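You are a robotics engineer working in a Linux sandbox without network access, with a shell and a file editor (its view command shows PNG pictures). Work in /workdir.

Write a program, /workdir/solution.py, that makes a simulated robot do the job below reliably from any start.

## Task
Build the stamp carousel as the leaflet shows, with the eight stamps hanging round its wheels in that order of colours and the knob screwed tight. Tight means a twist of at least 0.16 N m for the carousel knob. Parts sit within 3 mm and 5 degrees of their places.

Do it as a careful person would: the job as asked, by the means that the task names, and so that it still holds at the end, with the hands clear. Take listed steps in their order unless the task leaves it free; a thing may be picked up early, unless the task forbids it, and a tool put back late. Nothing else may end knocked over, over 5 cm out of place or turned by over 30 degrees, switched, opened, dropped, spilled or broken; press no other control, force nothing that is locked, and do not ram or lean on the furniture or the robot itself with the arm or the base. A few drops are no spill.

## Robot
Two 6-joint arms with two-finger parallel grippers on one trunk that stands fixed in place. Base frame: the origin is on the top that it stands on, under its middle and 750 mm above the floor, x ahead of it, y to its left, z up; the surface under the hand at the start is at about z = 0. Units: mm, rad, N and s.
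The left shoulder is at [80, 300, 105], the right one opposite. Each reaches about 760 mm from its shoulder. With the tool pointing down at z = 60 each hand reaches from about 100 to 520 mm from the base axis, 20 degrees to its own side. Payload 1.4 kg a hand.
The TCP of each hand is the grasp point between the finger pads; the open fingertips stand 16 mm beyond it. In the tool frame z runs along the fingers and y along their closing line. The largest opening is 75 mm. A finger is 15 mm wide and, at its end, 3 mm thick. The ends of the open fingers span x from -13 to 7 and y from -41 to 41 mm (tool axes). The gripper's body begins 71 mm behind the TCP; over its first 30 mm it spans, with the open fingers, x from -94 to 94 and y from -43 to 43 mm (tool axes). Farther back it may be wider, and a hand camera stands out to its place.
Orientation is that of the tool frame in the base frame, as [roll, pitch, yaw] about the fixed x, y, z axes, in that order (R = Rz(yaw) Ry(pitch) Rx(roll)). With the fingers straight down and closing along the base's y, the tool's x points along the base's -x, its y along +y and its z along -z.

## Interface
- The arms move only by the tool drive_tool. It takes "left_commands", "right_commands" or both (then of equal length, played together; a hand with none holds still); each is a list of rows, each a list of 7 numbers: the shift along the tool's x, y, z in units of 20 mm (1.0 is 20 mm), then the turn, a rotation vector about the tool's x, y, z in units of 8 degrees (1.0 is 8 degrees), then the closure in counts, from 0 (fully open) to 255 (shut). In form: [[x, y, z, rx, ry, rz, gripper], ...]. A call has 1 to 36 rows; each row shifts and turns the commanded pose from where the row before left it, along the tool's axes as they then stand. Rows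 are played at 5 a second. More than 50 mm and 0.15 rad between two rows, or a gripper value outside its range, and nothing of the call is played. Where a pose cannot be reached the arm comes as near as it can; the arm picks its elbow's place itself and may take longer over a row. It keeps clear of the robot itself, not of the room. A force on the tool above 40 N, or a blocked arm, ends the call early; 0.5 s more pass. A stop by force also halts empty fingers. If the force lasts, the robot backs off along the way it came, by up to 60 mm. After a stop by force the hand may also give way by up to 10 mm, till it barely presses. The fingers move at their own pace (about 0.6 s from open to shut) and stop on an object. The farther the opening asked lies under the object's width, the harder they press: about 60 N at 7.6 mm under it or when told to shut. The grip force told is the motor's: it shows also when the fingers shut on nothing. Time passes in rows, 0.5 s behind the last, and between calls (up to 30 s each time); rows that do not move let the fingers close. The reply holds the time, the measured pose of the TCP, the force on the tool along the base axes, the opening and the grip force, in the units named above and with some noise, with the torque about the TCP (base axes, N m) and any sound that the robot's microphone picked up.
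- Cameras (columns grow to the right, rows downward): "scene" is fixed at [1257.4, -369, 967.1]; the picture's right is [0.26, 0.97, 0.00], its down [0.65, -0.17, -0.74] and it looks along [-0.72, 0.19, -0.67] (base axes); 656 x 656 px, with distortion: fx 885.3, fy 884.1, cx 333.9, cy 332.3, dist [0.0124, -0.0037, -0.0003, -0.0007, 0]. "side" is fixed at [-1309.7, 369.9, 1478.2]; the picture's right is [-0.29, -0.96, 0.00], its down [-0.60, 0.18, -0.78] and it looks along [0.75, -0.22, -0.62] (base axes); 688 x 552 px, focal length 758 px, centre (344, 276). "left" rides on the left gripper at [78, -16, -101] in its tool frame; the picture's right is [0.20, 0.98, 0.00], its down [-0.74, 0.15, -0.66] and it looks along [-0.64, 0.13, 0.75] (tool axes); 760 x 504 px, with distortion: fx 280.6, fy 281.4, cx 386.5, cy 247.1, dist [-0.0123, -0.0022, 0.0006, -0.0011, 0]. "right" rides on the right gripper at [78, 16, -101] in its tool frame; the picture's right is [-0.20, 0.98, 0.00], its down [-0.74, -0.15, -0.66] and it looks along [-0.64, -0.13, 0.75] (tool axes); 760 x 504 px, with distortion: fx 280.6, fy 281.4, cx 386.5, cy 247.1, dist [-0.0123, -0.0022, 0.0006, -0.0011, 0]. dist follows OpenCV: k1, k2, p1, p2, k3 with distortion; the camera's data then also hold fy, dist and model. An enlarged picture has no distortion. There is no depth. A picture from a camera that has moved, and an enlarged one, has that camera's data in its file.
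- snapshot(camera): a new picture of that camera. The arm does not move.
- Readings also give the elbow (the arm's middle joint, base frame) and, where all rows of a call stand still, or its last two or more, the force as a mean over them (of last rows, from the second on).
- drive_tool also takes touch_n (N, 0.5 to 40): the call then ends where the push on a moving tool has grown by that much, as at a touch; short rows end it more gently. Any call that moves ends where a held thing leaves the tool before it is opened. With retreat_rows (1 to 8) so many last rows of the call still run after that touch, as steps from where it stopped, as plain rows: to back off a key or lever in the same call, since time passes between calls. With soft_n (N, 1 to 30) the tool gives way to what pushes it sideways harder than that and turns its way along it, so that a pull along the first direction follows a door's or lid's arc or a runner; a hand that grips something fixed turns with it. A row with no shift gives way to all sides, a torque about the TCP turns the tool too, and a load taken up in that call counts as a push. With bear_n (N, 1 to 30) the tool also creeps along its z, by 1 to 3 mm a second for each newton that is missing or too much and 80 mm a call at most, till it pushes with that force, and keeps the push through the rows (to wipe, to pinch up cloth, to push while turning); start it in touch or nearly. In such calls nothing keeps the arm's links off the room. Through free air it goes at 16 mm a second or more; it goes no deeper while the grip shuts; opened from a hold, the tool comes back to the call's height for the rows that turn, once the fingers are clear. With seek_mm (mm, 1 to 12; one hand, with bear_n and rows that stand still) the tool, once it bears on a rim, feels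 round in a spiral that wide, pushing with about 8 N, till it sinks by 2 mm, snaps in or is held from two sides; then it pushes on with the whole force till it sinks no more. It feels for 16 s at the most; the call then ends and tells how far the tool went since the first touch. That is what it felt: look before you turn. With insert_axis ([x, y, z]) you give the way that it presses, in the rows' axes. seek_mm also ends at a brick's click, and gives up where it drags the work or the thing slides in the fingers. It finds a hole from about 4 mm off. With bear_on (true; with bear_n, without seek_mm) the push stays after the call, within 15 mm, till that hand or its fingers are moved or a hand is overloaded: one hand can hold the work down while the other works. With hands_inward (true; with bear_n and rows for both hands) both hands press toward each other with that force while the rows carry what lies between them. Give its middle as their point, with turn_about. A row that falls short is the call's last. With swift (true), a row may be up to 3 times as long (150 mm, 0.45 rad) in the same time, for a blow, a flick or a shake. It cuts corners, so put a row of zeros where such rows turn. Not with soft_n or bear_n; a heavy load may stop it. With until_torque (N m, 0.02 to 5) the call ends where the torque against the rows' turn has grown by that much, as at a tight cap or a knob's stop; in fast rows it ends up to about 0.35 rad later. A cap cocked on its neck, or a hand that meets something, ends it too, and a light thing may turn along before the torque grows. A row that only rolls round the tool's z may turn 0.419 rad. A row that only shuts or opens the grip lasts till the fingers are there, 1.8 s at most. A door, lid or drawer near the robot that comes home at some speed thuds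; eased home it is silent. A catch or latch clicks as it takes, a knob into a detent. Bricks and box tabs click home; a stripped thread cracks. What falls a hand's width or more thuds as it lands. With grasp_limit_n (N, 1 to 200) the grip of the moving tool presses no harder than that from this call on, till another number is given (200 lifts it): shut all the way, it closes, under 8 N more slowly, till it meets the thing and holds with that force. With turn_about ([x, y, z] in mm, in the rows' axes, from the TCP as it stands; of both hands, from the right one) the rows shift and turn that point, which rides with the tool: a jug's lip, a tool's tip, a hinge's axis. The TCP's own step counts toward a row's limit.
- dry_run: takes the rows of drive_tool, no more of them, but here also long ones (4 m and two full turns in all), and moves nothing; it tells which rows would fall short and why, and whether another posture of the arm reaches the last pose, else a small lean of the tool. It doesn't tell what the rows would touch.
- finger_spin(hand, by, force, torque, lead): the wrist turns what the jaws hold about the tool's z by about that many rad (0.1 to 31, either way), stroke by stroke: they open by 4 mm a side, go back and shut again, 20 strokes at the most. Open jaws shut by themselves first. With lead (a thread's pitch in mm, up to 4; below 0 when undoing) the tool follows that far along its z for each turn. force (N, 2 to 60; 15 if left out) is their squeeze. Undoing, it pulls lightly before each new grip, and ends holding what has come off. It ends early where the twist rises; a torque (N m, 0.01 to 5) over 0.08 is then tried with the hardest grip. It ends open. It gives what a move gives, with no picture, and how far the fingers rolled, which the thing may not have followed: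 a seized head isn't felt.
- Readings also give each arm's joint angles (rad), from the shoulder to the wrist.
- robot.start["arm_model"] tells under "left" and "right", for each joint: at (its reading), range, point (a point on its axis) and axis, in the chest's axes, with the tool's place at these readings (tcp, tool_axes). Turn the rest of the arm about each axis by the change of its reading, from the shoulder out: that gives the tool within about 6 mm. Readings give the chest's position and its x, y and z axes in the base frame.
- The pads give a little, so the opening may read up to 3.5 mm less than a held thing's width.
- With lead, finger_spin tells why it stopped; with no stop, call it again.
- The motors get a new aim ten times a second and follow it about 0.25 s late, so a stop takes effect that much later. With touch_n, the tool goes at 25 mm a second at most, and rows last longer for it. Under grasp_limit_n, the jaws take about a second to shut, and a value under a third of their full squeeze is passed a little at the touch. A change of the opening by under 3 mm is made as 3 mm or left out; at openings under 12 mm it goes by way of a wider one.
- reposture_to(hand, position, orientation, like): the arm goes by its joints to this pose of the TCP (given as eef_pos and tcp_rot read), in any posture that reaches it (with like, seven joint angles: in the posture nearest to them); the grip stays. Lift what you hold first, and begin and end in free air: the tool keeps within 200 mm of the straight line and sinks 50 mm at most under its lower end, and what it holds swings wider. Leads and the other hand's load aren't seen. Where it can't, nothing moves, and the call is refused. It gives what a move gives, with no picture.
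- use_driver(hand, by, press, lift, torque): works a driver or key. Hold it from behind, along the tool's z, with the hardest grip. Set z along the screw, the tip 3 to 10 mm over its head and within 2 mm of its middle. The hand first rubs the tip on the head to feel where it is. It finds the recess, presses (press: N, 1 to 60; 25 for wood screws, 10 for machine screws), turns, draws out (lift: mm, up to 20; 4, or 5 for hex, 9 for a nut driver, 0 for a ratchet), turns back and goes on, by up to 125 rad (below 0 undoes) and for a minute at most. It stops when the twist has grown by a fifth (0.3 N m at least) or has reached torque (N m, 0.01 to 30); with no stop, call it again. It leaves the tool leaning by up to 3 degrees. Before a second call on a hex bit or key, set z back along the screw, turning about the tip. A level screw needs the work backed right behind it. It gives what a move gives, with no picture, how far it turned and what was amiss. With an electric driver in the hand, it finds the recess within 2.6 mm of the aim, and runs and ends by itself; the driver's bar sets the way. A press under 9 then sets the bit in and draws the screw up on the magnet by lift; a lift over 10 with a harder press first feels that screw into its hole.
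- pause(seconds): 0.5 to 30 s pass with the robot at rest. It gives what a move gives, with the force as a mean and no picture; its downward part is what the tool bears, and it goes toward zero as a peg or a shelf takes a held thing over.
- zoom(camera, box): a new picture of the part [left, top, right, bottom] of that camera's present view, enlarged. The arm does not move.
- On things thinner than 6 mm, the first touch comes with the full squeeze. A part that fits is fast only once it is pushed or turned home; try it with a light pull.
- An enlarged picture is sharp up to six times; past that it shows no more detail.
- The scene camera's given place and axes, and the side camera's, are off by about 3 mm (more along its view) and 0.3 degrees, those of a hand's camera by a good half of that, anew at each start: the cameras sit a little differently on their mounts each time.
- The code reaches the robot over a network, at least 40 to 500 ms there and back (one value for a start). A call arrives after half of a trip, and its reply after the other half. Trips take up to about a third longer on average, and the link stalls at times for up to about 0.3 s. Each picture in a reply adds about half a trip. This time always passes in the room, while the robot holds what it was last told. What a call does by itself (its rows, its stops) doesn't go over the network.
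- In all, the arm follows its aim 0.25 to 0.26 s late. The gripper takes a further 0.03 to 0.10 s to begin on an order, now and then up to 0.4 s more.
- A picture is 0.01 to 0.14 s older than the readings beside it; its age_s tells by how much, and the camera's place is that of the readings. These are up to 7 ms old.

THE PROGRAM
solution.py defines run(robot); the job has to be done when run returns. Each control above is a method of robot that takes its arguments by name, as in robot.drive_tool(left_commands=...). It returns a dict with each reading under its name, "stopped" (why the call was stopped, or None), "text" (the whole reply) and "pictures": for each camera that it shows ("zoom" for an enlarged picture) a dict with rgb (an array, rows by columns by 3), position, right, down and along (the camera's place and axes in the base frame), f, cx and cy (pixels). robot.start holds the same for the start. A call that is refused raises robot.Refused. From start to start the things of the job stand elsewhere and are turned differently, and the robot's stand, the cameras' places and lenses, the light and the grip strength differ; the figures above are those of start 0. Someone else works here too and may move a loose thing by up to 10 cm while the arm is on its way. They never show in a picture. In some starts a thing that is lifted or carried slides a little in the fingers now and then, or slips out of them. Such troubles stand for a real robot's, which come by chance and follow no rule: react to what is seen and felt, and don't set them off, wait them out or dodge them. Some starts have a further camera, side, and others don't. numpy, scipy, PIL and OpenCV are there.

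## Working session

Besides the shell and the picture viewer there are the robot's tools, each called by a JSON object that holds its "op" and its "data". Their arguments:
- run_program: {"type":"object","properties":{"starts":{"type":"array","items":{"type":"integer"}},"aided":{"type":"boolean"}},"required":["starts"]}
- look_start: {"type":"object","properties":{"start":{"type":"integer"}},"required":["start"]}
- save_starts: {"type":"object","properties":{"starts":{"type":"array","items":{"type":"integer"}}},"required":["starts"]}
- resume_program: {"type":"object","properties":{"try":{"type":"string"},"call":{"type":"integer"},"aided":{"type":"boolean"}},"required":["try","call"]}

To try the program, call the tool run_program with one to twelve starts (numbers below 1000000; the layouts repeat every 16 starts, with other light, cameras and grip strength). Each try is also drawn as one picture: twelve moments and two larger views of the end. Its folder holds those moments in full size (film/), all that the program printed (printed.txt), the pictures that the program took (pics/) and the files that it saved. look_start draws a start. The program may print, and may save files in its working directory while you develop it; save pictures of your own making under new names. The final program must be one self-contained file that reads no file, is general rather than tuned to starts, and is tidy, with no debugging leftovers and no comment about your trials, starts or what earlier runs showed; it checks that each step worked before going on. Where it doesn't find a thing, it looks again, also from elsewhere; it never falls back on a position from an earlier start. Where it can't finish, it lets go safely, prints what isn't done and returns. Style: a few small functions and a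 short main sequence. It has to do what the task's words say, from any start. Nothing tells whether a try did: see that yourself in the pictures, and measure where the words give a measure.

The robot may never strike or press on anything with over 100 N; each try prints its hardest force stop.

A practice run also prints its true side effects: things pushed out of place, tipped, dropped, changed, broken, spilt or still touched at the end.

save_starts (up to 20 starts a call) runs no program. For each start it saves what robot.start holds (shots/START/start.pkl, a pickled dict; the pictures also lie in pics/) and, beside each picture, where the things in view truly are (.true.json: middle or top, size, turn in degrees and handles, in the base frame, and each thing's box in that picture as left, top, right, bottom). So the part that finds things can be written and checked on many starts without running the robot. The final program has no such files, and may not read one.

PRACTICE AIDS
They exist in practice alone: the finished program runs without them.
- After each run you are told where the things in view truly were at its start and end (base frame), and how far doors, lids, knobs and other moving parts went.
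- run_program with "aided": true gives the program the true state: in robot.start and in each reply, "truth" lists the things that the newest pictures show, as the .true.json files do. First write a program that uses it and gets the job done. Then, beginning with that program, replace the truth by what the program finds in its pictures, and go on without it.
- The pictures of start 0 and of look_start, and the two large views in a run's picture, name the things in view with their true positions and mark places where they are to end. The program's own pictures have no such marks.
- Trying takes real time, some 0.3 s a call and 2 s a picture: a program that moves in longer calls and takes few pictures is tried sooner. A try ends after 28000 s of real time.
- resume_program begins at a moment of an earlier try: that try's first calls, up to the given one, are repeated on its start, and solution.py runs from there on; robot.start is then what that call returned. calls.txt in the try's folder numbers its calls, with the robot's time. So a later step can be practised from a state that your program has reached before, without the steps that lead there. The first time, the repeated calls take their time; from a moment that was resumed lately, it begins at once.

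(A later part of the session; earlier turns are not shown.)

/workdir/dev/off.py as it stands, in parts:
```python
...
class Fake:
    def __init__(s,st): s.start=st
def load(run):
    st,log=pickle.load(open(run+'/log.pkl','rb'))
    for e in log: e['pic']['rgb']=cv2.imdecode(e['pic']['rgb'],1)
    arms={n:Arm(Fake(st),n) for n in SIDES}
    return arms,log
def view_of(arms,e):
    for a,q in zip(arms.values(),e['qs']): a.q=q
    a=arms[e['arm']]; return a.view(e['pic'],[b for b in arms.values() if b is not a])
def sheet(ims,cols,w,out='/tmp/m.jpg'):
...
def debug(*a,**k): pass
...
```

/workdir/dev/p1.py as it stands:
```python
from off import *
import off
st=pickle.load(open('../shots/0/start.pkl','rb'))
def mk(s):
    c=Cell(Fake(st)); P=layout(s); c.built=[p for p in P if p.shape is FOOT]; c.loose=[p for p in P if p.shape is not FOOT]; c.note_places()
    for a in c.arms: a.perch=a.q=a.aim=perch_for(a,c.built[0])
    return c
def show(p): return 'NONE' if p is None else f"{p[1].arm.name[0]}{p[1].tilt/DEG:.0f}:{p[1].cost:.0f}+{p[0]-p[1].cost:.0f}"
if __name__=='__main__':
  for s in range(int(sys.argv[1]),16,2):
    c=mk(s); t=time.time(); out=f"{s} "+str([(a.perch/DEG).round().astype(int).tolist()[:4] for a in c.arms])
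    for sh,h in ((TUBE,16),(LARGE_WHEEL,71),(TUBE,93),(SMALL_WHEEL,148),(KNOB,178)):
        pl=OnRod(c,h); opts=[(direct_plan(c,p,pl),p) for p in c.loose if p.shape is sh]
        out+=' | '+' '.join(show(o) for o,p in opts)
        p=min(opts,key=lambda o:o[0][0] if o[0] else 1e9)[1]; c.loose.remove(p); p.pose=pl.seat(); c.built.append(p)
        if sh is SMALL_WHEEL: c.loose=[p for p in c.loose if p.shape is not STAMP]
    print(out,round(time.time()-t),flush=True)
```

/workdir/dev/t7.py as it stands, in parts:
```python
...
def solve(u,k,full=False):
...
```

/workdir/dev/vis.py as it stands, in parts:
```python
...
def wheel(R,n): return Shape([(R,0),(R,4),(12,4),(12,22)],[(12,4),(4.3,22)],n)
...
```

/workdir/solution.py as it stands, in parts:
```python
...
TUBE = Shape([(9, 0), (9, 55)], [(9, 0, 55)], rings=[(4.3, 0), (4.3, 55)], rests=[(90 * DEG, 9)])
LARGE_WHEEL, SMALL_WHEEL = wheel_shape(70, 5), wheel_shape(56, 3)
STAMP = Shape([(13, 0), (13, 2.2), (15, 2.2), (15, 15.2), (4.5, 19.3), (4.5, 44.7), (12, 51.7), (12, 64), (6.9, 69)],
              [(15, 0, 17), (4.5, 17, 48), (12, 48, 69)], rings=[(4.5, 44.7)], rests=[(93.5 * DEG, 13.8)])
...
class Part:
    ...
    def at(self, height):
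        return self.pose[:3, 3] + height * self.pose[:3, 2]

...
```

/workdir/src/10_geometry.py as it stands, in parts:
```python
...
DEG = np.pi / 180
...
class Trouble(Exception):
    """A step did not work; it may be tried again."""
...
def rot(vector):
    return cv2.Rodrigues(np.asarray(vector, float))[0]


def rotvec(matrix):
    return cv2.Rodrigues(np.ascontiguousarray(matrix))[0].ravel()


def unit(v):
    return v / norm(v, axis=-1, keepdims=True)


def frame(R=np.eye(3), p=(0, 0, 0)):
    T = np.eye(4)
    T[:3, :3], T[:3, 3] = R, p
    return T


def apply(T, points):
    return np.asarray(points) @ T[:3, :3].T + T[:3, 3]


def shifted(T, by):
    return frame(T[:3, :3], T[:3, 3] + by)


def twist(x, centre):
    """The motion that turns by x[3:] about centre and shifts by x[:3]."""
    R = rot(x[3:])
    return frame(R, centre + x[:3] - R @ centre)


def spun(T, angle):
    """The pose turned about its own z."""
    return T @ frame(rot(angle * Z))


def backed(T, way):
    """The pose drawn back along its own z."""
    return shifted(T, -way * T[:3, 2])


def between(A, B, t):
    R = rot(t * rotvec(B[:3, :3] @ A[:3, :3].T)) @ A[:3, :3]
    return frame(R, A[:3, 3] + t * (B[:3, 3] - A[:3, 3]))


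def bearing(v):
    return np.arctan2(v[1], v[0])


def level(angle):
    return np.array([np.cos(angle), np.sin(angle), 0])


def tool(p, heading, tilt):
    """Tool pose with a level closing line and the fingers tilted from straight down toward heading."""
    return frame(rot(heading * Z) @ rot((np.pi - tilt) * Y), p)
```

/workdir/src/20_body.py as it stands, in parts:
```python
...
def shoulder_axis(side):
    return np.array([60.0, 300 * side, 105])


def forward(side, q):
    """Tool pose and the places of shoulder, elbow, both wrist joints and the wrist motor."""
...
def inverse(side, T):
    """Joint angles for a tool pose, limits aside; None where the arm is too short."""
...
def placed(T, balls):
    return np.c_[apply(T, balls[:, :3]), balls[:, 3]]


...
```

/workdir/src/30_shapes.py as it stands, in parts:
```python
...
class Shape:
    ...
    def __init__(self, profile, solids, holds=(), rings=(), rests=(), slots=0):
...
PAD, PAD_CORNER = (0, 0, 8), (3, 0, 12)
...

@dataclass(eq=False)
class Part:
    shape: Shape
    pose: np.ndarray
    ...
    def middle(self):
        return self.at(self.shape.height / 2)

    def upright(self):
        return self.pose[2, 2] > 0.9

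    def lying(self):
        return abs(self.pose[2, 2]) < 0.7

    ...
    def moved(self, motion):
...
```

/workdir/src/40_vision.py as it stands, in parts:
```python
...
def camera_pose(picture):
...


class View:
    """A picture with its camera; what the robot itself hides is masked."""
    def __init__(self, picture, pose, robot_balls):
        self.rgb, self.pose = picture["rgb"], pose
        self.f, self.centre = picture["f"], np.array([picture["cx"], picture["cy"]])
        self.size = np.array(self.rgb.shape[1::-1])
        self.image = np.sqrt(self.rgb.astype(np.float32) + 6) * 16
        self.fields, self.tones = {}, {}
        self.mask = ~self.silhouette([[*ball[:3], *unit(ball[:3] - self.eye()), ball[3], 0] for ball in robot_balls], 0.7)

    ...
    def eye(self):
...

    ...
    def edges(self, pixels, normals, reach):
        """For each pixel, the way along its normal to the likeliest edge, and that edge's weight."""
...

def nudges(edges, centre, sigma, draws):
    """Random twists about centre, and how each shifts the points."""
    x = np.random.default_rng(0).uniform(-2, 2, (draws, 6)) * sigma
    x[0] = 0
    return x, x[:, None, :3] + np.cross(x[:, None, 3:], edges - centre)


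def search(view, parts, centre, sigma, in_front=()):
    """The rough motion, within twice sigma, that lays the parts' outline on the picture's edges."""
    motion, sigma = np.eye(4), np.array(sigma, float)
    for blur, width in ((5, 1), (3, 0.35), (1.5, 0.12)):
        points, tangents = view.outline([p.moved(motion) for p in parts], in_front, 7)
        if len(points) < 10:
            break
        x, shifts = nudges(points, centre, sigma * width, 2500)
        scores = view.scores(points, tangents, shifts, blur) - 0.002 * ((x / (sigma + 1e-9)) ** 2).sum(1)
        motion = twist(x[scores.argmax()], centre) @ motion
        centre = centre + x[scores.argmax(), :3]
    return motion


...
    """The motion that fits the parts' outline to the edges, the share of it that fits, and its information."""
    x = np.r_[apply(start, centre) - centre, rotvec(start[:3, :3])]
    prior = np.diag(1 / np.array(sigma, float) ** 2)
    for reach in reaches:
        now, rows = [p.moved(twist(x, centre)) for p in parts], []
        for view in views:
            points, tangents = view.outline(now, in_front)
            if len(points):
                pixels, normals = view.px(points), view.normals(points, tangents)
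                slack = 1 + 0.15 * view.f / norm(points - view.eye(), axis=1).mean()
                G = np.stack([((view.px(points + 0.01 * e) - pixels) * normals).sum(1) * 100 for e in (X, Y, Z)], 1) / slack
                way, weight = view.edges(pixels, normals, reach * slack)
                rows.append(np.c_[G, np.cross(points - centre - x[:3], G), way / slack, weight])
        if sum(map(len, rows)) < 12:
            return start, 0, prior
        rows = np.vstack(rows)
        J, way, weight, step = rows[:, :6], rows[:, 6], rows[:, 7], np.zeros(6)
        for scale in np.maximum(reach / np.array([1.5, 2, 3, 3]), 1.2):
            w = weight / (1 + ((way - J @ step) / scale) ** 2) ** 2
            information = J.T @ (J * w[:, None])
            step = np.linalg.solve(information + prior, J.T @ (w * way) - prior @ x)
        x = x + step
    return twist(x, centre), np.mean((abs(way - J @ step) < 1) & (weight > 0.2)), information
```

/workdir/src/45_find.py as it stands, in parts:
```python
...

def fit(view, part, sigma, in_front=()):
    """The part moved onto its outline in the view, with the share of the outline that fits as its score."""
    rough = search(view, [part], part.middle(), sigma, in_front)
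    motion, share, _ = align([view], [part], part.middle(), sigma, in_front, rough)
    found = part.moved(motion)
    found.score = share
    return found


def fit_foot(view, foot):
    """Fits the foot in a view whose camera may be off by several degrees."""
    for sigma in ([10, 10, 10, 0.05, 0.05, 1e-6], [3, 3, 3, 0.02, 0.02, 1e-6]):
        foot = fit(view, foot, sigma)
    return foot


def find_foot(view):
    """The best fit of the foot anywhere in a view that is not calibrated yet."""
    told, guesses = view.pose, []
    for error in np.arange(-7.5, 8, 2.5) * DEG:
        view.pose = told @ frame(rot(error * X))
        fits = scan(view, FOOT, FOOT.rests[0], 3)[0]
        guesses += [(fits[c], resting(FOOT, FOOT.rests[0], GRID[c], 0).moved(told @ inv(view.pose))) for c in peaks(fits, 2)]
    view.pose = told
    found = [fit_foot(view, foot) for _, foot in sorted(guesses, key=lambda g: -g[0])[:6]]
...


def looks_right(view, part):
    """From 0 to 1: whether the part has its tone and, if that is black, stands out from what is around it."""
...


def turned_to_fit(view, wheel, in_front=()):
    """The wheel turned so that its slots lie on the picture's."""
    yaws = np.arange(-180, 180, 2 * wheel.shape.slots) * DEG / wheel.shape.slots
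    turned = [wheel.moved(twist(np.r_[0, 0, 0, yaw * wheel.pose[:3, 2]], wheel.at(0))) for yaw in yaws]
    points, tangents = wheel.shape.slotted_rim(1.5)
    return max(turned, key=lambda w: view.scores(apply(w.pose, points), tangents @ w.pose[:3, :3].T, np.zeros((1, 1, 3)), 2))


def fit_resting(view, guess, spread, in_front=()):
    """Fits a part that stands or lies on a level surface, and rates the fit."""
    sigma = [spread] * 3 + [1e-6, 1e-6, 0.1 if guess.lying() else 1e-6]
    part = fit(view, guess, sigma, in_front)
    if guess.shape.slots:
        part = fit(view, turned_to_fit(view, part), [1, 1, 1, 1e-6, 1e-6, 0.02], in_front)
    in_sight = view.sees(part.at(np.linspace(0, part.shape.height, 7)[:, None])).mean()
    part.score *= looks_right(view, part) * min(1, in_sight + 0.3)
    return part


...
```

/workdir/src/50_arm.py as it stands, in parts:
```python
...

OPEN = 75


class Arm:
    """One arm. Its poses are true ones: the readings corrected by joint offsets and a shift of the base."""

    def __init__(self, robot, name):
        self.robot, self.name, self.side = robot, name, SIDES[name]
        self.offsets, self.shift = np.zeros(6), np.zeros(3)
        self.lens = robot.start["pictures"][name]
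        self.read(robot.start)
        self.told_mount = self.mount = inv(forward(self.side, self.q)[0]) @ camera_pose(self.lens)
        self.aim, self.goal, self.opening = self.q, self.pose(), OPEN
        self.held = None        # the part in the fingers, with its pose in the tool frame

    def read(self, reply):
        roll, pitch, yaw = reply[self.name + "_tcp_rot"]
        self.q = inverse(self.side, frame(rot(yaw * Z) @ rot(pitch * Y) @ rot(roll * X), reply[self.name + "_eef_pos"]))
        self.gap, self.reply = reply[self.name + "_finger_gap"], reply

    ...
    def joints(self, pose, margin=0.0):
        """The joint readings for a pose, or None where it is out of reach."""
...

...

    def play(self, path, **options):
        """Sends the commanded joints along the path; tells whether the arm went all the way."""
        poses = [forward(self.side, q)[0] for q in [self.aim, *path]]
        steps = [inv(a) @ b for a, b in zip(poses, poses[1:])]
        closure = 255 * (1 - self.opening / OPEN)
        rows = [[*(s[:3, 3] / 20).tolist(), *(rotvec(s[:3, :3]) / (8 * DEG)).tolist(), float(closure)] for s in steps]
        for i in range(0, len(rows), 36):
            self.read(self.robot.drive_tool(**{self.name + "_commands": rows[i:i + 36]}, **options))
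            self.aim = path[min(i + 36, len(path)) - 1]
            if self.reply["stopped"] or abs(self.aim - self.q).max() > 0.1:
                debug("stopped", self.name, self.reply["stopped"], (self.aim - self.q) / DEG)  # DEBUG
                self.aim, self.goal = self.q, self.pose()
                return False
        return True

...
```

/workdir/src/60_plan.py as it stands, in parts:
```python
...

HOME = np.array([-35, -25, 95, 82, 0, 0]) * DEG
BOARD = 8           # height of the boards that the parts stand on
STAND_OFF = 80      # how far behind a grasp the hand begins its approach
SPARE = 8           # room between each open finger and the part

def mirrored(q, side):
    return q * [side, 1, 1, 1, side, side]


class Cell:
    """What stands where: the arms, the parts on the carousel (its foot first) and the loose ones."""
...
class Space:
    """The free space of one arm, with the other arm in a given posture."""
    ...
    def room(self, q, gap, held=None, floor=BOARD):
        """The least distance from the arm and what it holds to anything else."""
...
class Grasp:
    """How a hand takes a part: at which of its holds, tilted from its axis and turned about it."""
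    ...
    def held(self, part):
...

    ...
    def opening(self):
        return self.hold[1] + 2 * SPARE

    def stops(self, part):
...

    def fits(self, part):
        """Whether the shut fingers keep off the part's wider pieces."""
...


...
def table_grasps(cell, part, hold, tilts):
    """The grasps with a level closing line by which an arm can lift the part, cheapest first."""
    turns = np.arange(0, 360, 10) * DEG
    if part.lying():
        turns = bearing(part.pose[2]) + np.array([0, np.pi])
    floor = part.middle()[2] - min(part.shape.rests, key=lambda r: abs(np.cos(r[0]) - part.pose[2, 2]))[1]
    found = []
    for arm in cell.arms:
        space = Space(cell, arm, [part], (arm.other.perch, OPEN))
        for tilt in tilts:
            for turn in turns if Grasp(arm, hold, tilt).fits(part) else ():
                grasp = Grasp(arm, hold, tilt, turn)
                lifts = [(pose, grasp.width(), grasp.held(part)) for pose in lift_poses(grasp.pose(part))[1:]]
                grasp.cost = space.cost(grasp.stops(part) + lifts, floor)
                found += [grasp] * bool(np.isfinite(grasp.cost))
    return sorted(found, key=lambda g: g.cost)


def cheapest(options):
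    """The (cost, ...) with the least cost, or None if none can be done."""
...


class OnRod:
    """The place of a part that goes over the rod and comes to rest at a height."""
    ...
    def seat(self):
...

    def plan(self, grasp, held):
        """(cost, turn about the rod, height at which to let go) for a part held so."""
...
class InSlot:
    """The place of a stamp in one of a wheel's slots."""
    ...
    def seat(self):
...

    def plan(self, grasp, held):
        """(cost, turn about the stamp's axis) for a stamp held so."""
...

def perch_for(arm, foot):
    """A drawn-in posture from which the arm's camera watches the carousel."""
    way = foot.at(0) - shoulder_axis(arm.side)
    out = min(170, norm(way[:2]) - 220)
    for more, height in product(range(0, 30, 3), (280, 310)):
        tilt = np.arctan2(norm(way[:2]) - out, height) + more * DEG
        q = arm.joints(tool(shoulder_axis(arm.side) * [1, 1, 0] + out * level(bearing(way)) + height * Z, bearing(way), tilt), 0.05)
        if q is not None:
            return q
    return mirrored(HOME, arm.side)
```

```bash
cd /workdir/dev && cat > p2.py <<'E'
from p1 import *
for s in ((0,7,4),(10,9,13))[int(sys.argv[1])]:
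    c=mk(s); F=c.built[0]; st0=[p for p in c.loose if p.shape is STAMP and p.upright()][0]; c.loose=[]
    for sh,h in ((LARGE_WHEEL,71),(SMALL_WHEEL,148)):
      for a in c.arms:
        front=bearing(shoulder_axis(a.side)-F.at(0)); out=f"{s} {sh.slots} {a.name[0]} d={norm((shoulder_axis(a.side)-F.at(0))[:2]):.0f} "
        for d in range(-180,180,30):
            W=Part(sh,frame(rot((front+d*DEG)*Z),F.at(h))); c.built=[F,Part(TUBE,frame(p=F.at(h-55))),W]
            c.built+=[Part(STAMP,InSlot(c,W,k).seat()) for k in range(1,sh.slots)]
            pl=InSlot(c,W,0); res=[]
            for t in pl.tilts:
                g=Grasp(a,STAMP.holds[0],t); r=pl.plan(g,g.held(st0))
                if r: res.append((r[0],t/DEG))
            out+=f" {d}:"+(f"{min(res)[0]:.0f}/{min(res)[1]:.0f}({len(res)})" if res else '-')
        print(out,flush=True)
E
(timeout 560 python3 p2.py 0 > /tmp/o0 2>&1 &) ; timeout 560 python3 p2.py 1 ; sleep 5; cat /tmp/o0
```

```text
10 5 l d=347  -180:12/20(5) -150:12/20(5) -120:11/10(5) -90:11/50(6) -60:10/50(6) -30:10/50(6) 0:10/30(6) 30:10/50(6) 60:10/50(6) 90:11/50(6) 120:11/10(5) 150:12/20(5)
10 5 r d=559  -180:- -150:- -120:16/50(1) -90:11/50(2) -60:10/50(3) -30:10/50(3) 0:10/50(3) 30:10/50(3) 60:10/50(3) 90:11/50(2) 120:16/50(1) 150:-
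10 3 l d=347  -180:10/50(4) -150:11/30(4) -120:11/30(4) -90:15/30(4) -60:12/40(4) -30:10/30(4) 0:10/30(4) 30:10/30(4) 60:12/40(4) 90:15/30(4) 120:11/30(4) 150:11/30(4)
10 3 r d=559  -180:- -150:- -120:28/50(1) -90:21/50(2) -60:18/50(2) -30:10/50(2) 0:10/50(2) 30:10/50(2) 60:12/50(2) 90:21/50(2) 120:28/50(1) 150:-
9 5 l d=322  -180:11/10(5) -150:11/10(5) -120:11/10(6) -90:11/50(6) -60:10/50(6) -30:10/50(6) 0:10/30(6) 30:10/50(6) 60:10/50(6) 90:11/50(6) 120:11/10(6) 150:11/10(5)
9 5 r d=493  -180:- -150:24/50(1) -120:14/50(3) -90:11/50(4) -60:10/50(4) -30:10/50(4) 0:10/30(4) 30:10/50(4) 60:10/50(4) 90:11/50(4) 120:13/50(3) 150:24/50(1)
9 3 l d=322  -180:10/30(4) -150:10/30(4) -120:11/30(4) -90:15/30(4) -60:12/40(4) -30:10/30(4) 0:10/30(4) 30:10/30(4) 60:12/40(4) 90:15/30(4) 120:11/30(4) 150:10/30(4)
9 3 r d=493  -180:11/50(1) -150:12/50(1) -120:14/40(2) -90:20/40(3) -60:11/50(3) -30:10/50(3) 0:10/50(3) 30:10/50(3) 60:11/50(3) 90:17/50(3) 120:13/50(2) 150:11/50(1)
13 5 l d=449  -180:- -150:17/50(2) -120:12/50(4) -90:11/50(4) -60:10/50(4) -30:10/50(5) 0:10/30(4) 30:10/50(5) 60:10/50(4) 90:11/50(4) 120:14/40(4) 150:18/40(2)
13 5 r d=334  -180:12/10(5) -150:11/10(5) -120:11/10(6) -90:11/50(6) -60:10/50(6) -30:10/50(6) 0:10/30(6) 30:10/50(6) 60:10/50(6) 90:11/50(6) 120:11/10(6) 150:11/10(5)
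13 3 l d=449  -180:11/50(2) -150:11/50(2) -120:12/40(3) -90:16/50(3) -60:11/50(3) -30:10/50(3) 0:10/50(3) 30:10/50(3) 60:11/50(3) 90:18/40(3) 120:12/40(3) 150:11/50(2)
13 3 r d=334  -180:10/50(4) -150:10/30(4) -120:11/30(4) -90:14/30(4) -60:12/40(4) -30:10/30(4) 0:10/30(4) 30:10/30(4) 60:12/40(4) 90:14/30(4) 120:11/30(4) 150:10/30(4)
0 5 l d=447  -180:- -150:17/50(2) -120:12/50(4) -90:11/50(4) -60:10/50(4) -30:10/50(5) 0:10/30(4) 30:10/50(5) 60:10/50(4) 90:11/50(4) 120:14/50(4) 150:17/50(2)
0 5 r d=393  -180:13/20(3) -150:12/20(4) -120:12/50(5) -90:11/50(5) -60:10/50(5) -30:10/50(6) 0:10/30(6) 30:10/50(6) 60:10/50(5) 90:11/50(5) 120:12/50(5) 150:13/20(4)
0 3 l d=447  -180:11/50(2) -150:11/50(2) -120:12/40(3) -90:16/50(3) -60:11/50(3) -30:10/50(3) 0:10/50(3) 30:10/50(3) 60:12/30(3) 90:18/40(3) 120:12/40(3) 150:11/50(2)
0 3 r d=393  -180:10/50(3) -150:11/40(3) -120:11/30(3) -90:16/30(4) -60:11/40(4) -30:10/30(4) 0:10/30(4) 30:10/30(4) 60:11/40(4) 90:16/30(4) 120:11/30(3) 150:11/40(3)
7 5 l d=396  -180:13/20(3) -150:13/20(4) -120:12/50(4) -90:11/50(5) -60:10/50(5) -30:10/50(6) 0:10/30(6) 30:10/50(6) 60:10/50(5) 90:11/50(5) 120:13/20(4) 150:12/20(4)
7 5 r d=389  -180:13/20(3) -150:12/20(4) -120:13/20(5) -90:11/50(5) -60:10/50(6) -30:10/50(6) 0:10/30(6) 30:10/50(6) 60:10/50(6) 90:11/50(5) 120:12/50(5) 150:13/20(4)
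7 3 l d=396  -180:10/50(3) -150:11/40(3) -120:11/30(3) -90:16/30(4) -60:11/40(4) -30:10/30(4) 0:10/30(4) 30:10/30(4) 60:12/50(4) 90:16/30(4) 120:11/30(3) 150:11/40(3)
7 3 r d=389  -180:10/50(3) -150:11/40(3) -120:11/30(3) -90:16/30(4) -60:11/40(4) -30:10/30(4) 0:10/30(4) 30:10/30(4) 60:11/40(4) 90:16/30(4) 120:11/30(3) 150:11/40(3)
4 5 l d=269  -180:10/10(6) -150:10/10(6) -120:10/10(6) -90:11/10(6) -60:12/50(6) -30:12/30(6) 0:12/50(6) 30:11/40(6) 60:11/50(6) 90:11/10(6) 120:10/10(6) 150:10/10(6)
4 5 r d=482  -180:- -150:- -120:- -90:- -60:10/50(1) -30:10/50(2) 0:10/50(3) 30:10/50(4) 60:10/50(4) 90:11/50(4) 120:12/50(3) 150:19/50(1)
4 3 l d=269  -180:10/30(4) -150:10/30(4) -120:11/30(4) -90:16/30(4) -60:13/40(4) -30:11/40(4) 0:10/50(4) 30:11/40(4) 60:13/40(4) 90:16/30(4) 120:11/30(4) 150:10/30(4)
4 3 r d=482  -180:38/50(1) -150:- -120:- -90:- -60:- -30:18/50(1) 0:10/50(2) 30:10/50(3) 60:11/50(3) 90:16/50(3) 120:22/50(2) 150:20/40(2)
```

```bash
cd /workdir && python3 - <<'E'
s=open('src/50_arm.py').read()
s=s.replace('''        self.lens = robot.start["pictures"][name]
        self.read(robot.start)
        self.told_mount = self.mount = inv(forward(self.side, self.q)[0]) @ camera_pose(self.lens)
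        self.aim, self.goal, self.opening = self.q, self.pose(), OPEN
        self.held = None        # the part in the fingers, with its pose in the tool frame
''','''        self.read(robot.start)
        picture = robot.start["pictures"][name]
        self.told_mount = self.mount = inv(forward(self.side, self.q)[0]) @ camera_pose(picture)
        self.size = np.array(picture["rgb"].shape[1::-1], float)
        self.lens = self.zoom([0, 0, *self.size])
        self.aim, self.goal, self.opening = self.q, self.pose(), OPEN
        self.perch = mirrored(HOME, self.side)      # where it waits and watches
        self.held = self.grasp = None               # the part in the fingers, with its pose in the tool frame
''')
s=s.replace('OPEN = 75\n','''OPEN = 75
HOME = np.array([-35, -25, 95, 82, 0, 0]) * DEG


def mirrored(q, side):
    return q * [side, 1, 1, 1, side, side]
''')
s=s[:s.index("    def play(self")]+'''    def load(self):
        """The held part in the base frame, as a list."""
        return [self.held.moved(self.pose())] if self.held else []

    def play(self, path, **options):
        """Sends the commanded joints along the path; a stop on the way is trouble."""
        poses = [forward(self.side, q)[0] for q in [self.aim, *path]]
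        steps = [inv(a) @ b for a, b in zip(poses, poses[1:])]
        closure = 255 * (1 - self.opening / OPEN)
        rows = [[*(s[:3, 3] / 20).tolist(), *(rotvec(s[:3, :3]) / (8 * DEG)).tolist(), float(closure)] for s in steps]
        for i in range(0, len(rows), 36):
            self.read(self.robot.drive_tool(**{self.name + "_commands": rows[i:i + 36]}, **options))
            self.aim = path[min(i + 36, len(path)) - 1]
            if self.reply["stopped"] or abs(self.aim - self.q).max() > 0.15:
                debug("stopped", self.name, self.reply["stopped"], (self.aim - self.q) / DEG, self.reply["text"])  # DEBUG
                self.aim, self.goal = self.q, self.pose()
                raise Trouble(f"the {self.name} arm was stopped: {self.reply['stopped']}")

    def swing(self, *stops):
        """Moves by the joints through the given postures."""
        path = []
        for a, b in zip([self.aim, *stops], stops):
            poses = [self.pose(q) for q in np.linspace(a, b, 9)]
            steps = [inv(s) @ t for s, t in zip(poses, poses[1:])]
            rows = 8 * max(max(norm(s[:3, 3]) / 28, norm(rotvec(s[:3, :3])) / 0.12) for s in steps)
            path += list(np.linspace(a, b, int(rows) + 2)[1:])
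        self.goal = self.pose(stops[-1])
        self.play([*path[:-1], np.mean(path[-2:], axis=0), path[-1]])

    def miss(self):
        """The way from where the hand, or what it holds, is to where it should be."""
        point = self.held.middle() if self.held else np.zeros(3)
        return apply(self.goal, point) - apply(self.pose(), point)

    def glide(self, goal, gain=0, step=10, **options):
        """Moves straight to the goal, making up for that share of the way by which the arm missed the last one."""
        start = self.pose(self.aim)
        end = shifted(goal, (start[:3, 3] - self.goal[:3, 3] + np.multiply(gain, self.miss())).clip(-14, 14))
        n = int(max(norm(end[:3, 3] - start[:3, 3]) / step, norm(rotvec((inv(start) @ end)[:3, :3])) / 0.11)) + 1
        path = [self.joints(between(start, end, t), -0.04) for t in np.arange(1, n + 1) / n]
        if any(q is None for q in path):
            raise Trouble("a straight move is out of reach")
        self.goal = goal
        self.play(path, **options)

    def creep(self, goal, step=4, tolerance=0.8, gain=0.8):
        """Goes to the goal in short steps, each corrected by the readings."""
        start = self.goal
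        n = max(1, round(norm(goal[:3, 3] - start[:3, 3]) / step))
        for i in range(1, n + 6):
            self.glide(between(start, goal, min(1, i / n)), gain)
            if i >= n and norm(np.multiply(gain, self.miss())) < tolerance * np.max(gain):
                break
        debug("  crept", n, i, self.miss())  # DEBUG

    def grip(self, opening, force=None):
        self.opening = opening
        self.play([self.aim], **({"grasp_limit_n": force} if force else {}))

    def zoom(self, box):
        picture = self.robot.zoom(camera=self.name, box=[float(v) for v in box])["pictures"]["zoom"]
        self.q = inverse(self.side, camera_pose(picture) @ inv(self.told_mount))
        return picture

    def view(self, picture, error=np.eye(4)):
        """The view of a picture just taken, with the arm moved by its error."""
        balls = [placed(error, self.balls(self.q, self.gap)), self.other.balls(self.other.q, self.other.gap)]
        return View(picture, error @ self.pose() @ self.mount, np.vstack(balls))

    def look(self, points):
        """A view enlarged to hold the points."""
        local = apply(inv(self.pose() @ self.mount), points)
        u = self.lens["f"] * local[:, :2] / np.maximum(local[:, 2:], 10) + [self.lens["cx"], self.lens["cy"]]
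        u = u.clip(0, self.size * [1, 0.7])
        span = self.size * np.clip((np.ptp(u, axis=0) / self.size).max(), 1 / 5, 1)
        low = ((u.min(0) + u.max(0) - span) / 2).clip(0, self.size - span)
        return self.view(self.zoom([*low, *(low + span)]))

    def panorama(self):
        """The half of the picture that the hand leaves free, enlarged twice."""
        width, height = self.size / 2
        first, second = (self.zoom([x, 0, x + width, height]) for x in (0, width))
        return self.view({**first, "rgb": np.hstack([first["rgb"], second["rgb"]])})
'''
open('src/50_arm.py','w').write(s)

s=open('src/60_plan.py').read()
s=s.replace('HOME = np.array([-35, -25, 95, 82, 0, 0]) * DEG\n','').replace('''def mirrored(q, side):
    return q * [side, 1, 1, 1, side, side]


''','')
s=s.replace("        return self.hold[1] + 2 * SPARE","        return self.hold[1] + (SPARE if self.hold[2] is PAD_CORNER else 2 * SPARE)")
s=s[:s.index("def perch_for(")]+'''def meetings(cell, giving, part):
    """Poses of the part in which the giving arm can hold it out, with their costs."""
    space = Space(cell, giving.arm, [part], (giving.arm.other.perch, OPEN))
    found = []
    for x, y, z, slope, aside in product((200, 280), (-50, 50), (170, 250), (15, 55, 90), (-35, 0, 35)):
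        R = rot((aside - 90 * giving.arm.side) * DEG * Z) @ rot(slope * DEG * Y)
        for turn in np.arange(0, 360, 30) * DEG:
            shown = Part(part.shape, spun(frame(R, (x, y, z)), turn))
            pose = giving.pose(shown)
            cost = space.cost([(pose, giving.opening(), giving.held(part)), (backed(pose, 60), giving.opening(), None)])
            found.append((cost + z / 100, shown))
    return sorted((o for o in found if np.isfinite(o[0])), key=lambda o: o[0])


def handover_plan(cell, giving, part, place):
    """(cost, where the part is shown, grasp) by which the other arm takes it over and brings it to its place."""
    taker, options = giving.arm.other, []
    grasps = [Grasp(taker, part.shape.holds[0], tilt) for tilt in place.tilts]
    uses = sorted((plan[0], g.tilt) for g in grasps if (plan := place.plan(g, g.held(part))))[:3]
    for cost, shown in meetings(cell, giving, part)[:40] if uses else ():
        space = Space(cell, taker, [part], (giving.arm.joints(giving.pose(shown)), giving.width() + 4))
        for (use, tilt), turn in product(uses, np.arange(0, 360, 30) * DEG):
            taking = Grasp(taker, part.shape.holds[0], tilt, turn)
            options.append((cost + use + space.cost(taking.stops(shown)), shown, taking))
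    return cheapest(options)


def indirect_plan(cell, part, place):
    """(cost, grasp) by which one arm takes a part that does not stand upright, to hand it over."""
    tilts = np.arange(-180, 180, 10) * DEG
    grasps = table_grasps(cell, part, part.shape.holds[1], tilts)
    tried = {}
    for giving in grasps:
        if tried.setdefault((giving.arm.name, giving.tilt > 0), giving) is giving:
            if plan := handover_plan(cell, giving, part, place):
                return giving.cost + plan[0], giving


def vantage(arm, point, heading, back):
    """A posture that aims the tool down at the point from about that far back, or None."""
    for more, height, nearer in product(range(0, 30, 3), (260, 300), (0, 30, 60)):
        tilt = np.arctan2(back - nearer, height) + more * DEG
        q = arm.joints(tool(point - (back - nearer) * level(heading) + height * Z, heading, tilt), 0.05)
        if q is not None:
            return q


def perch_for(arm, foot):
    """A drawn-in posture from which the arm's camera watches the carousel."""
    way = (foot.at(0) - shoulder_axis(arm.side))[:2]
    shoulder = np.interp(norm(way), (270, 400), (-60, -38)) * DEG
    postures = [np.array([bearing(way), shoulder, 102 * DEG, pitch, 0, 0]) for pitch in np.arange(50, 86, 2) * DEG]
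    return max(postures, key=lambda q: unit(foot.at(0) - arm.pose(q)[:3, 3]) @ arm.pose(q)[:3, 2])
'''
s=s.replace('''            for turn in turns if Grasp(arm, hold, tilt).fits(part) else ():
                grasp = Grasp(arm, hold, tilt, turn)
''','''            for turn in turns if Grasp(arm, hold, tilt).fits(part) else ():
                grasp = Grasp(arm, hold, tilt, turn)
                if grasp.pose(part)[2, 2] > -0.4:
                    continue
''')
open('src/60_plan.py','w').write(s)

s=open('src/40_vision.py').read()
s=s.replace('''        self.rgb, self.pose = picture["rgb"], pose''','''        self.picture, self.rgb, self.pose = picture, picture["rgb"], pose''')
s=s.replace('''def nudges(edges, centre, sigma, draws):
    """Random twists about centre, and how each shifts the points."""
    x = np.random.default_rng(0).uniform(-2, 2, (draws, 6)) * sigma
    x[0] = 0
    return x, x[:, None, :3] + np.cross(x[:, None, 3:], edges - centre)


def search(view, parts, centre, sigma, in_front=()):
    """The rough motion, within twice sigma, that lays the parts' outline on the picture's edges."""
    motion, sigma = np.eye(4), np.array(sigma, float)
''','''def spread(sigma, axes=np.eye(3)):
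    """Three shifts and three turns along the axes, as the columns of a matrix: how far a pose may be off."""
    return np.kron(np.eye(2), axes) * np.maximum(sigma, 1e-6)


def search(view, parts, centre, doubt, in_front=()):
    """The rough motion, within twice the doubt, that lays the parts' outline on the picture's edges."""
    motion, draws = np.eye(4), np.random.default_rng(0).uniform(-2, 2, (2500, 6))
    draws[0] = 0
''')
s=s.replace('''        x, shifts = nudges(points, centre, sigma * width, 2500)
        scores = view.scores(points, tangents, shifts, blur) - 0.002 * ((x / (sigma + 1e-9)) ** 2).sum(1)
''','''        x = width * draws @ doubt.T
        shifts = x[:, None, :3] + np.cross(x[:, None, 3:], points - centre)
        scores = view.scores(points, tangents, shifts, blur) - 0.002 * width ** 2 * (draws ** 2).sum(1)
''')
s=s.replace('''def align(views, parts, centre, sigma, in_front=(), start=np.eye(4), reaches=(5, 3, 2, 2)):
    """The motion that fits the parts' outline to the edges, the share of it that fits, and its information."""''','''def align(views, parts, centre, doubt, in_front=(), start=np.eye(4)):
    """The motion that fits the parts' outline to the edges, and the share of the outline that fits."""''')
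s=s.replace("prior = np.diag(1 / np.array(sigma, float) ** 2)\n    for reach in reaches:","prior = inv(doubt).T @ inv(doubt)\n    for reach in (5, 3, 2, 2):")
s=s.replace("return start, 0, prior","return start, 0").replace(", np.mean((abs(way - J @ step) < 1) & (weight > 0.2)), information",", np.mean((abs(way - J @ step) < 1) & (weight > 0.2))")
s=s.replace('''            information = J.T @ (J * w[:, None])
            step = np.linalg.solve(information + prior, J.T''','''            step = np.linalg.solve(J.T @ (J * w[:, None]) + prior, J.T''')
s+='''

def match(view, parts, centre, doubt, in_front=()):
    return align([view], parts, centre, doubt, in_front, search(view, parts, centre, doubt, in_front))
'''
open('src/40_vision.py','w').write(s)

s=open('src/45_find.py').read()
s=s.replace('''def fit(view, part, sigma, in_front=()):''','''def fit(view, part, doubt, in_front=()):''')
s=s.replace('''    rough = search(view, [part], part.middle(), sigma, in_front)
    motion, share, _ = align([view], [part], part.middle(), sigma, in_front, rough)
''','''    motion, share = match(view, [part], part.middle(), doubt, in_front)
''')
s=s.replace('''([10, 10, 10, 0.05, 0.05, 1e-6], [3, 3, 3, 0.02, 0.02, 1e-6]):
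        foot = fit(view, foot, sigma)''','''([10, 10, 10, 0.05, 0.05, 0], [3, 3, 3, 0.02, 0.02, 0]):
        foot = fit(view, foot, spread(sigma))''')
s=s.replace('''    return max(found, key=lambda foot: foot.score * looks_right(view, foot), default=None)''','''    for foot in found:
        foot.score *= looks_right(view, foot)
    return max(found, key=lambda foot: foot.score, default=None)''')
s=s.replace('''def fit_resting(view, guess, spread, in_front=()):''','''def fit_resting(view, guess, reach, in_front=()):''')
s=s.replace('''    sigma = [spread] * 3 + [1e-6, 1e-6, 0.1 if guess.lying() else 1e-6]
    part = fit(view, guess, sigma, in_front)''','''    lean = 0.07 if guess.lying() else 0.004
    part = fit(view, guess, spread([reach] * 3 + [lean, lean, 0], guess.pose[:3, :3]), in_front)''')
s=s.replace("[1, 1, 1, 1e-6, 1e-6, 0.02], in_front)","spread([1, 1, 1, 0.004, 0.004, 0.02]), in_front)").replace("def turned_to_fit(view, wheel, in_front=()):","def turned_to_fit(view, wheel):")
s=s.replace('''    turned = [wheel.moved(twist(np.r_[0, 0, 0, yaw * wheel.pose[:3, 2]], wheel.at(0))) for yaw in yaws]''','''    turned = [wheel.turned(yaw) for yaw in yaws]''')
s+='''

def name_stamps(stamps, names):
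    """Gives each stamp the one of these colours that its head has, judged against its wooden neck."""
    misfit = np.log([s.colour + 0.05 for s in stamps])[:, None] - np.log([np.add(COLOURS[n], 0.05) for n in names])
    misfit -= 0.5 * misfit.mean(2, keepdims=True)
    for i, j in zip(*linear_sum_assignment((misfit ** 2).sum(2))):
        stamps[i].name = names[j]
'''
open('src/45_find.py','w').write(s)
s=open('src/30_shapes.py').read()
s=s.replace('''

@dataclass(eq=False)''','''COLOURS = {"black": (0.39, 0.4, 0.36), "blue": (0.49, 0.81, 1.41), "green": (0.49, 1.4, 0.73), "orange": (1.89, 0.97, 0.31),
           "purple": (0.98, 0.68, 1.32), "red": (1.77, 0.52, 0.41), "white": (1.9, 1.83, 1.69), "yellow": (1.79, 1.46, 0.25)}


@dataclass(eq=False)''')
s+='''
    def turned(self, angle):
        return Part(self.shape, spun(self.pose, angle), self.name, self.colour, self.score)

    def flipped(self):
        return self.moved(twist(np.r_[0, 0, 0, np.pi * unit(np.cross(self.pose[:3, 2], Z + 0.01 * X))], self.middle()))

    def box(self, margin):
        """The corners of a box round it."""
        r = self.shape.radius + margin
        return apply(self.pose, list(product((-r, r), (-r, r), (-margin, self.shape.height + margin))))
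'''
open('src/30_shapes.py','w').write(s)
s=open('dev/off.py').read()
s=s.replace("    def __init__(s,st): s.start=st","    def __init__(s,st): s.start=st\n    def zoom(s,camera,box): return {'pictures':{'zoom':s.start['pictures'][camera]}}")
s=s.replace("    return arms,log","    arms['left'].other,arms['right'].other=arms['right'],arms['left']\n    return arms,log").replace("a.view(e['pic'],[b for b in arms.values() if b is not a])","a.view(e['pic'])")
open('dev/off.py','w').write(s)
E
cd dev && cat > p3.py <<'E'
from p1 import *
for s in range(int(sys.argv[1]),16,2):
    c=mk(s); F=c.built[0]; print(s,[(a.perch/DEG).round().astype(int).tolist()[:4] for a in c.arms],[round(Space(c,a).room(a.perch,75)) for a in c.arms])
    for p in [p for p in c.loose if not p.upright()]:
      keep=p.pose
      for pose in [keep]+([p.flipped().pose] if p.lying() else []):
        p.pose=pose; t=time.time()
        if p.shape is STAMP: pl=InSlot(c,Part(LARGE_WHEEL,frame(rot(np.pi*Z),F.at(71))),0)
        else: pl=OnRod(c,93 if p.shape is TUBE else 178)
        r=indirect_plan(c,p,pl); out=f"   {p.name} {p.middle()[:2]} {p.pose[:2,2]} "
        if r:
            h=handover_plan(c,r[1],p,pl); out+=f"{r[1].arm.name} {r[1].tilt/DEG:.0f} {r[1].cost:.0f} | {h[0]:.0f} at {h[1].at(0)} {h[1].pose[:3,2]} take {h[2].tilt/DEG:.0f}"
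        else: out+=f'NONE {len(table_grasps(c,p,p.shape.holds[1],np.arange(-180,180,10)*DEG))}'
        print(out,round(time.time()-t),flush=True)
      p.pose=keep
E
(timeout 560 python3 p3.py 0 > /tmp/o0 2>&1 &) ; timeout 560 python3 p3.py 1 ; sleep 15; cat /tmp/o0
```

```text
1 [[-55, -38, 102, 72], [41, -47, 102, 84]] [70, 56]
   black [ 103. -105.] [-0.72 -0.69] right -70 7 | 27 at [280. -50. 250.] [-0.47  0.67  0.57] take 50 1
   black [ 103. -105.] [0.72 0.69] right 90 9 | 23 at [200.  50. 170.] [-0.15  0.21  0.97] take 50 3
3 [[-51, -38, 102, 72], [42, -42, 102, 80]] [70, 65]
5 [[-47, -38, 102, 72], [40, -38, 102, 74]] [70, 70]
   orange [ 97. -83.] [0.51 0.86] right 110 7 | 20 at [280.  50. 250.] [0.   0.26 0.97] take 50 3
   orange [ 97. -83.] [-0.51 -0.86] right -60 11 | 25 at [200.  50. 170.] [-0.15  0.21  0.97] take 50 1
7 [[-50, -39, 102, 76], [49, -40, 102, 78]] [69, 68]
   black [ 85. 167.] [-0.98  0.21] left -80 12 | 24 at [280.  50. 250.] [-0.47 -0.67  0.57] take 50 1
   black [ 85. 167.] [ 0.98 -0.21] left 80 17 | 25 at [200. -50. 170.] [-0.15 -0.21  0.97] take 50 3
9 [[-35, -51, 102, 84], [58, -38, 102, 70]] [45, 70]
11 [[-21, -52, 102, 84], [58, -38, 102, 64]] [44, 70]
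   red [ 479. -262.] [0.26 0.96] NONE 0 0
   red [ 479. -262.] [-0.26 -0.96] NONE 0 0
13 [[-57, -38, 102, 72], [42, -49, 102, 84]] [70, 50]
   orange [ 130. -115.] [0.53 0.85] right 100 7 | 20 at [280.  50. 170.] [0.15 0.21 0.97] take 50 3
   orange [ 130. -115.] [-0.53 -0.85] right -80 9 | 25 at [280. -50. 250.] [-0.47  0.67  0.57] take 50 1
15 [[-52, -38, 102, 72], [41, -44, 102, 80]] [70, 63]
   orange [ 27. 157.] [-0.82  0.57] left -90 21 | 23 at [280.  50. 250.] [-0.47 -0.67  0.57] take 50 2
   orange [ 27. 157.] [ 0.82 -0.57] left 70 28 | 41 at [200.  50. 170.] [ 0.   -0.26  0.97] take 50 2
0 [[-49, -38, 102, 72], [42, -39, 102, 76]] [70, 69]
   black [ 51. -68.] [0.83 0.56] NONE 0 0
   black [ 51. -68.] [-0.83 -0.56] NONE 0 0
2 [[-48, -38, 102, 70], [39, -38, 102, 76]] [70, 70]
   spacer tube [645. -92.] [0.63 0.78] right 130 24 | 19 at [280. -50. 170.] [0.47 0.67 0.57] take 55 3
   spacer tube [645. -92.] [-0.63 -0.78] NONE 0 0
4 [[-38, -60, 102, 84], [64, -38, 102, 70]] [23, 70]
6 [[-50, -38, 102, 72], [41, -41, 102, 78]] [70, 67]
   carousel knob [ 666. -312.] [ 0. -0.] right -140 12 | 29 at [200.  50. 170.] [0.57 0.82 0.  ] take 60 2
8 [[-48, -38, 102, 72], [40, -38, 102, 76]] [70, 70]
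   black [ 36. 169.] [ 0.68 -0.73] NONE 0 0
   black [ 36. 169.] [-0.68  0.73] left -90 11 | 23 at [280.  50. 170.] [-0.47 -0.67  0.57] take 40 2
10 [[-24, -47, 102, 84], [55, -38, 102, 66]] [55, 70]
   blue [135. 317.] [-0.98  0.17] NONE 0 0
   blue [135. 317.] [ 0.98 -0.17] NONE 0 0
12 [[-47, -38, 102, 76], [48, -38, 102, 74]] [70, 70]
   green [ 450. -393.] [0.17 0.98] NONE 0 0
   green [ 450. -393.] [-0.17 -0.98] NONE 0 0
14 [[-48, -38, 102, 72], [43, -38, 102, 76]] [70, 69]
   black [ 104. -102.] [-0.79 -0.61] right -70 9 | 24 at [200.  50. 170.] [-0.15  0.21  0.97] take 50 1
   black [ 104. -102.] [0.79 0.61] right 90 9 | 23 at [200.  50. 170.] [-0.15  0.21  0.97] take 50 4
   orange [ 66. -61.] [-0.74 -0.67] left 110 20 | 19 at [280. -50. 250.] [ 0.   -0.26  0.97] take 50 3
   orange [ 66. -61.] [0.74 0.67] right 80 40 | 26 at [200.  50. 170.] [-0.15  0.21  0.97] take 50 3
```

```bash
cd /workdir/dev && cat > p4.py <<'E'
from p1 import *
for s in (11,0,8,10,12,15,14):
    c=mk(s)
    for p in [p for p in c.loose if not p.upright()]:
      keep=p.pose
      for pose in [keep,p.flipped().pose]:
        p.pose=pose; out=f"{s} {p.name} {p.middle()[:2]} {p.pose[:2,2]} "
        for hold in ((9,30,PAD),(28,9,PAD),(59,24,PAD)):
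            res=[]
            for a in c.arms:
                sp=Space(c,a,[p],(a.other.perch,75))
                for tilt in np.arange(-180,180,10)*DEG:
                  for lean in (0,-15,15):
                    for turn in bearing(p.pose[2])+np.array([0,np.pi])+lean*DEG:
                        g=Grasp(a,hold,tilt,turn)
                        if g.pose(p)[2,2]>-.4 or not g.fits(p): continue
                        qs=[a.joints(T,.02) for T,_,_ in g.stops(p)]
                        if any(q is None for q in qs): continue
                        r=min((sp.room(q,g.opening(),None,0),sp.why,i) for i,q in enumerate(qs)); res.append((round(float(r[0])),int(r[1]),r[2],a.name[0],round(tilt/DEG),lean))
            out+=f"\n     {hold[0]} {len(res)} {sorted(res)[::-1][:3]}"
        print(out)
      p.pose=keep
E
timeout 560 python3 p4.py | head -60
```

```text
11 red [ 479. -262.] [0.26 0.96] 
     9 32 [(5, 2, 0, 'r', 80, -15), (1, 0, 0, 'r', 90, -15), (0, 1, 0, 'r', 70, -15)]
     28 4 [(12, 2, 0, 'r', 90, -15), (-8, 0, 0, 'r', 100, -15), (-14, 0, 0, 'r', 100, 0)]
     59 24 [(-1, 2, 0, 'r', 100, -15), (-1, 2, 0, 'r', 90, -15), (-1, 2, 0, 'r', -90, -15)]
11 red [ 479. -262.] [-0.26 -0.96] 
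     9 36 [(-3, 2, 0, 'r', 90, 15), (-3, 2, 0, 'r', -90, 15), (-4, 2, 0, 'r', -80, 15)]
     28 4 [(-2, 0, 0, 'r', 90, 15), (-11, 0, 0, 'r', 90, 0), (-68, 0, 1, 'r', -50, 15)]
     59 32 [(7, 2, 0, 'r', -100, 15), (2, 0, 0, 'r', -90, 15), (1, 1, 0, 'r', -110, 15)]
0 black [ 51. -68.] [0.83 0.56] 
     9 72 [(7, 2, 0, 'r', 100, 15), (6, 1, 0, 'r', 90, 15), (3, 2, 0, 'l', -50, 15)]
     28 9 [(4, 1, 2, 'l', -50, 15), (2, 1, 0, 'l', -50, 0), (-4, 1, 0, 'r', 100, 15)]
     59 73 [(4, 1, 0, 'l', -70, 0), (4, 1, 0, 'l', -80, 0), (-2, 1, 1, 'l', -60, 0)]
0 black [ 51. -68.] [-0.83 -0.56] 
     9 84 [(1, 1, 0, 'l', 110, 0), (1, 1, 0, 'l', 100, 0), (-3, 1, 1, 'l', 120, 0)]
     28 9 [(-2, 1, 0, 'l', 100, 0), (-13, 4, 3, 'l', 100, -15), (-25, 1, 0, 'l', 90, 0)]
     59 59 [(9, 0, 0, 'r', -80, -15), (5, 1, 0, 'r', -90, -15), (4, 1, 0, 'l', 130, -15)]
8 black [ 36. 169.] [ 0.68 -0.73] 
     9 41 [(17, 0, 0, 'l', 70, 0), (14, 0, 0, 'l', 80, 0), (7, 0, 0, 'l', 90, -15)]
     28 9 [(12, 2, 0, 'l', 90, -15), (6, 0, 0, 'l', 90, 0), (-3, 0, 0, 'l', 100, -15)]
     59 45 [(16, 2, 0, 'l', 90, 0), (8, 0, 0, 'l', 100, 0), (5, 1, 0, 'l', 80, 0)]
8 black [ 36. 169.] [-0.68  0.73] 
     9 45 [(15, 2, 0, 'l', -90, 0), (9, 0, 0, 'l', -80, 0), (5, 1, 0, 'l', -100, 0)]
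     28 4 [(-15, 0, 0, 'l', 90, -15), (-22, 4, 3, 'r', 100, 0), (-43, 1, 3, 'r', 100, -15)]
     59 38 [(20, 0, 0, 'l', -110, 0), (14, 0, 0, 'l', -100, 0), (8, 0, 0, 'l', -90, 15)]
10 blue [135. 317.] [-0.98  0.17] 
     9 19 [(-15, 1, 0, 'l', -110, 0), (-15, 1, 0, 'l', -110, -15), (-17, 1, 0, 'l', -100, 15)]
     28 0 []
     59 10 [(-12, 1, 0, 'l', -110, 0), (-14, 1, 0, 'l', -110, 15), (-15, 1, 0, 'l', -90, 15)]
10 blue [135. 317.] [ 0.98 -0.17] 
     9 15 [(-13, 1, 0, 'l', 70, 0), (-13, 1, 0, 'l', 60, 15), (-13, 1, 0, 'l', 60, 0)]
     28 4 [(-18, 1, 0, 'l', 90, -15), (-31, 1, 0, 'l', 100, 0), (-34, 1, 0, 'l', 90, 0)]
     59 17 [(-16, 1, 1, 'l', 70, 0), (-16, 1, 0, 'l', 70, 15), (-17, 1, 0, 'l', 80, 0)]
12 green [ 450. -393.] [0.17 0.98] 
     9 32 [(3, 2, 0, 'r', -50, -15), (3, 2, 0, 'r', -60, -15), (1, 0, 0, 'r', 80, -15)]
     28 5 [(4, 0, 0, 'r', -50, -15), (-8, 0, 0, 'r', 90, -15), (-21, 0, 0, 'r', 90, 0)]
     59 29 [(-1, 2, 0, 'r', 90, -15), (-1, 2, 0, 'r', -90, -15), (-3, 2, 0, 'r', 80, -15)]
12 green [ 450. -393.] [-0.17 -0.98] 
     9 32 [(-3, 2, 0, 'r', 90, 15), (-3, 2, 0, 'r', -90, 15), (-4, 2, 0, 'r', -80, 15)]
     28 4 [(6, 0, 0, 'r', 100, 15), (-6, 0, 0, 'r', 100, 0), (-11, 0, 0, 'r', 90, 15)]
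     59 27 [(5, 2, 0, 'r', 130, 15), (5, 2, 0, 'r', 120, 15), (2, 0, 0, 'r', -100, 15)]
15 orange [ 27. 157.] [-0.82  0.57] 
     9 60 [(7, 2, 0, 'l', -90, 15), (7, 0, 0, 'l', 100, 0), (6, 0, 0, 'l', -90, 0)]
     28 7 [(-7, 0, 0, 'l', 100, 0), (-16, 0, 0, 'l', 90, 15), (-21, 1, 3, 'l', 100, -15)]
     59 38 [(6, 1, 0, 'l', -110, 0), (-3, 2, 0, 'l', -110, 15), (-5, 0, 0, 'l', -100, 15)]
15 orange [ 27. 157.] [ 0.82 -0.57] 
     9 46 [(6, 1, 0, 'l', 70, 0), (-6, 2, 0, 'l', 70, -15), (-6, 0, 0, 'l', 80, -15)]
     28 9 [(-14, 0, 0, 'l', 90, -15), (-17, 1, 1, 'r', -50, 15), (-24, 0, 0, 'l', 90, 0)]
     59 59 [(10, 2, 0, 'l', 90, -15), (7, 0, 0, 'l', -80, 0), (5, 1, 0, 'l', 80, 0)]
14 black [ 104. -102.] [-0.79 -0.61] 
     9 72 [(15, 1, 0, 'r', -60, 0), (15, 1, 0, 'r', -70, 0), (7, 2, 0, 'r', -90, -15)]
     28 7 [(-2, 1, 3, 'l', 90, 0), (-4, 1, 3, 'l', 100, 15), (-18, 4, 3, 'l', 100, 0)]
     59 51 [(16, 2, 0, 'r', -90, 0), (15, 2, 0, 'r', -100, 0), (13, 2, 0, 'r', 80, 0)]
14 black [ 104. -102.] [0.79 0.61] 
     9 66 [(15, 1, 0, 'r', 90, 0), (15, 1, 0, 'r', 80, 0), (13, 2, 0, 'r', 100, 0)]
     28 9 [(19, 2, 0, 'r', 90, 0), (17, 2, 0, 'r', 100, 0), (9, 2, 0, 'r', 90, 15)]
     59 67 [(18, 1, 0, 'r', 110, 0), (15, 0, 3, 'r', 120, 0), (10, 2, 0, 'r', 90, 15)]
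14 orange [ 66. -61.] [-0.74 -0.67] 
     9 77 [(6, 1, 1, 'l', 110, 0), (6, 1, 0, 'l', 130, 0), (6, 1, 0, 'l', 120, 0)]
     28 8 [(-7, 1, 0, 'l', 100, 0), (-26, 1, 3, 'l', 90, 0), (-40, 0, 3, 'r', -50, -15)]
     59 54 [(6, 1, 0, 'r', -100, 0), (1, 1, 0, 'r', -110, 0), (0, 1, 3, 'r', -90, 0)]
```

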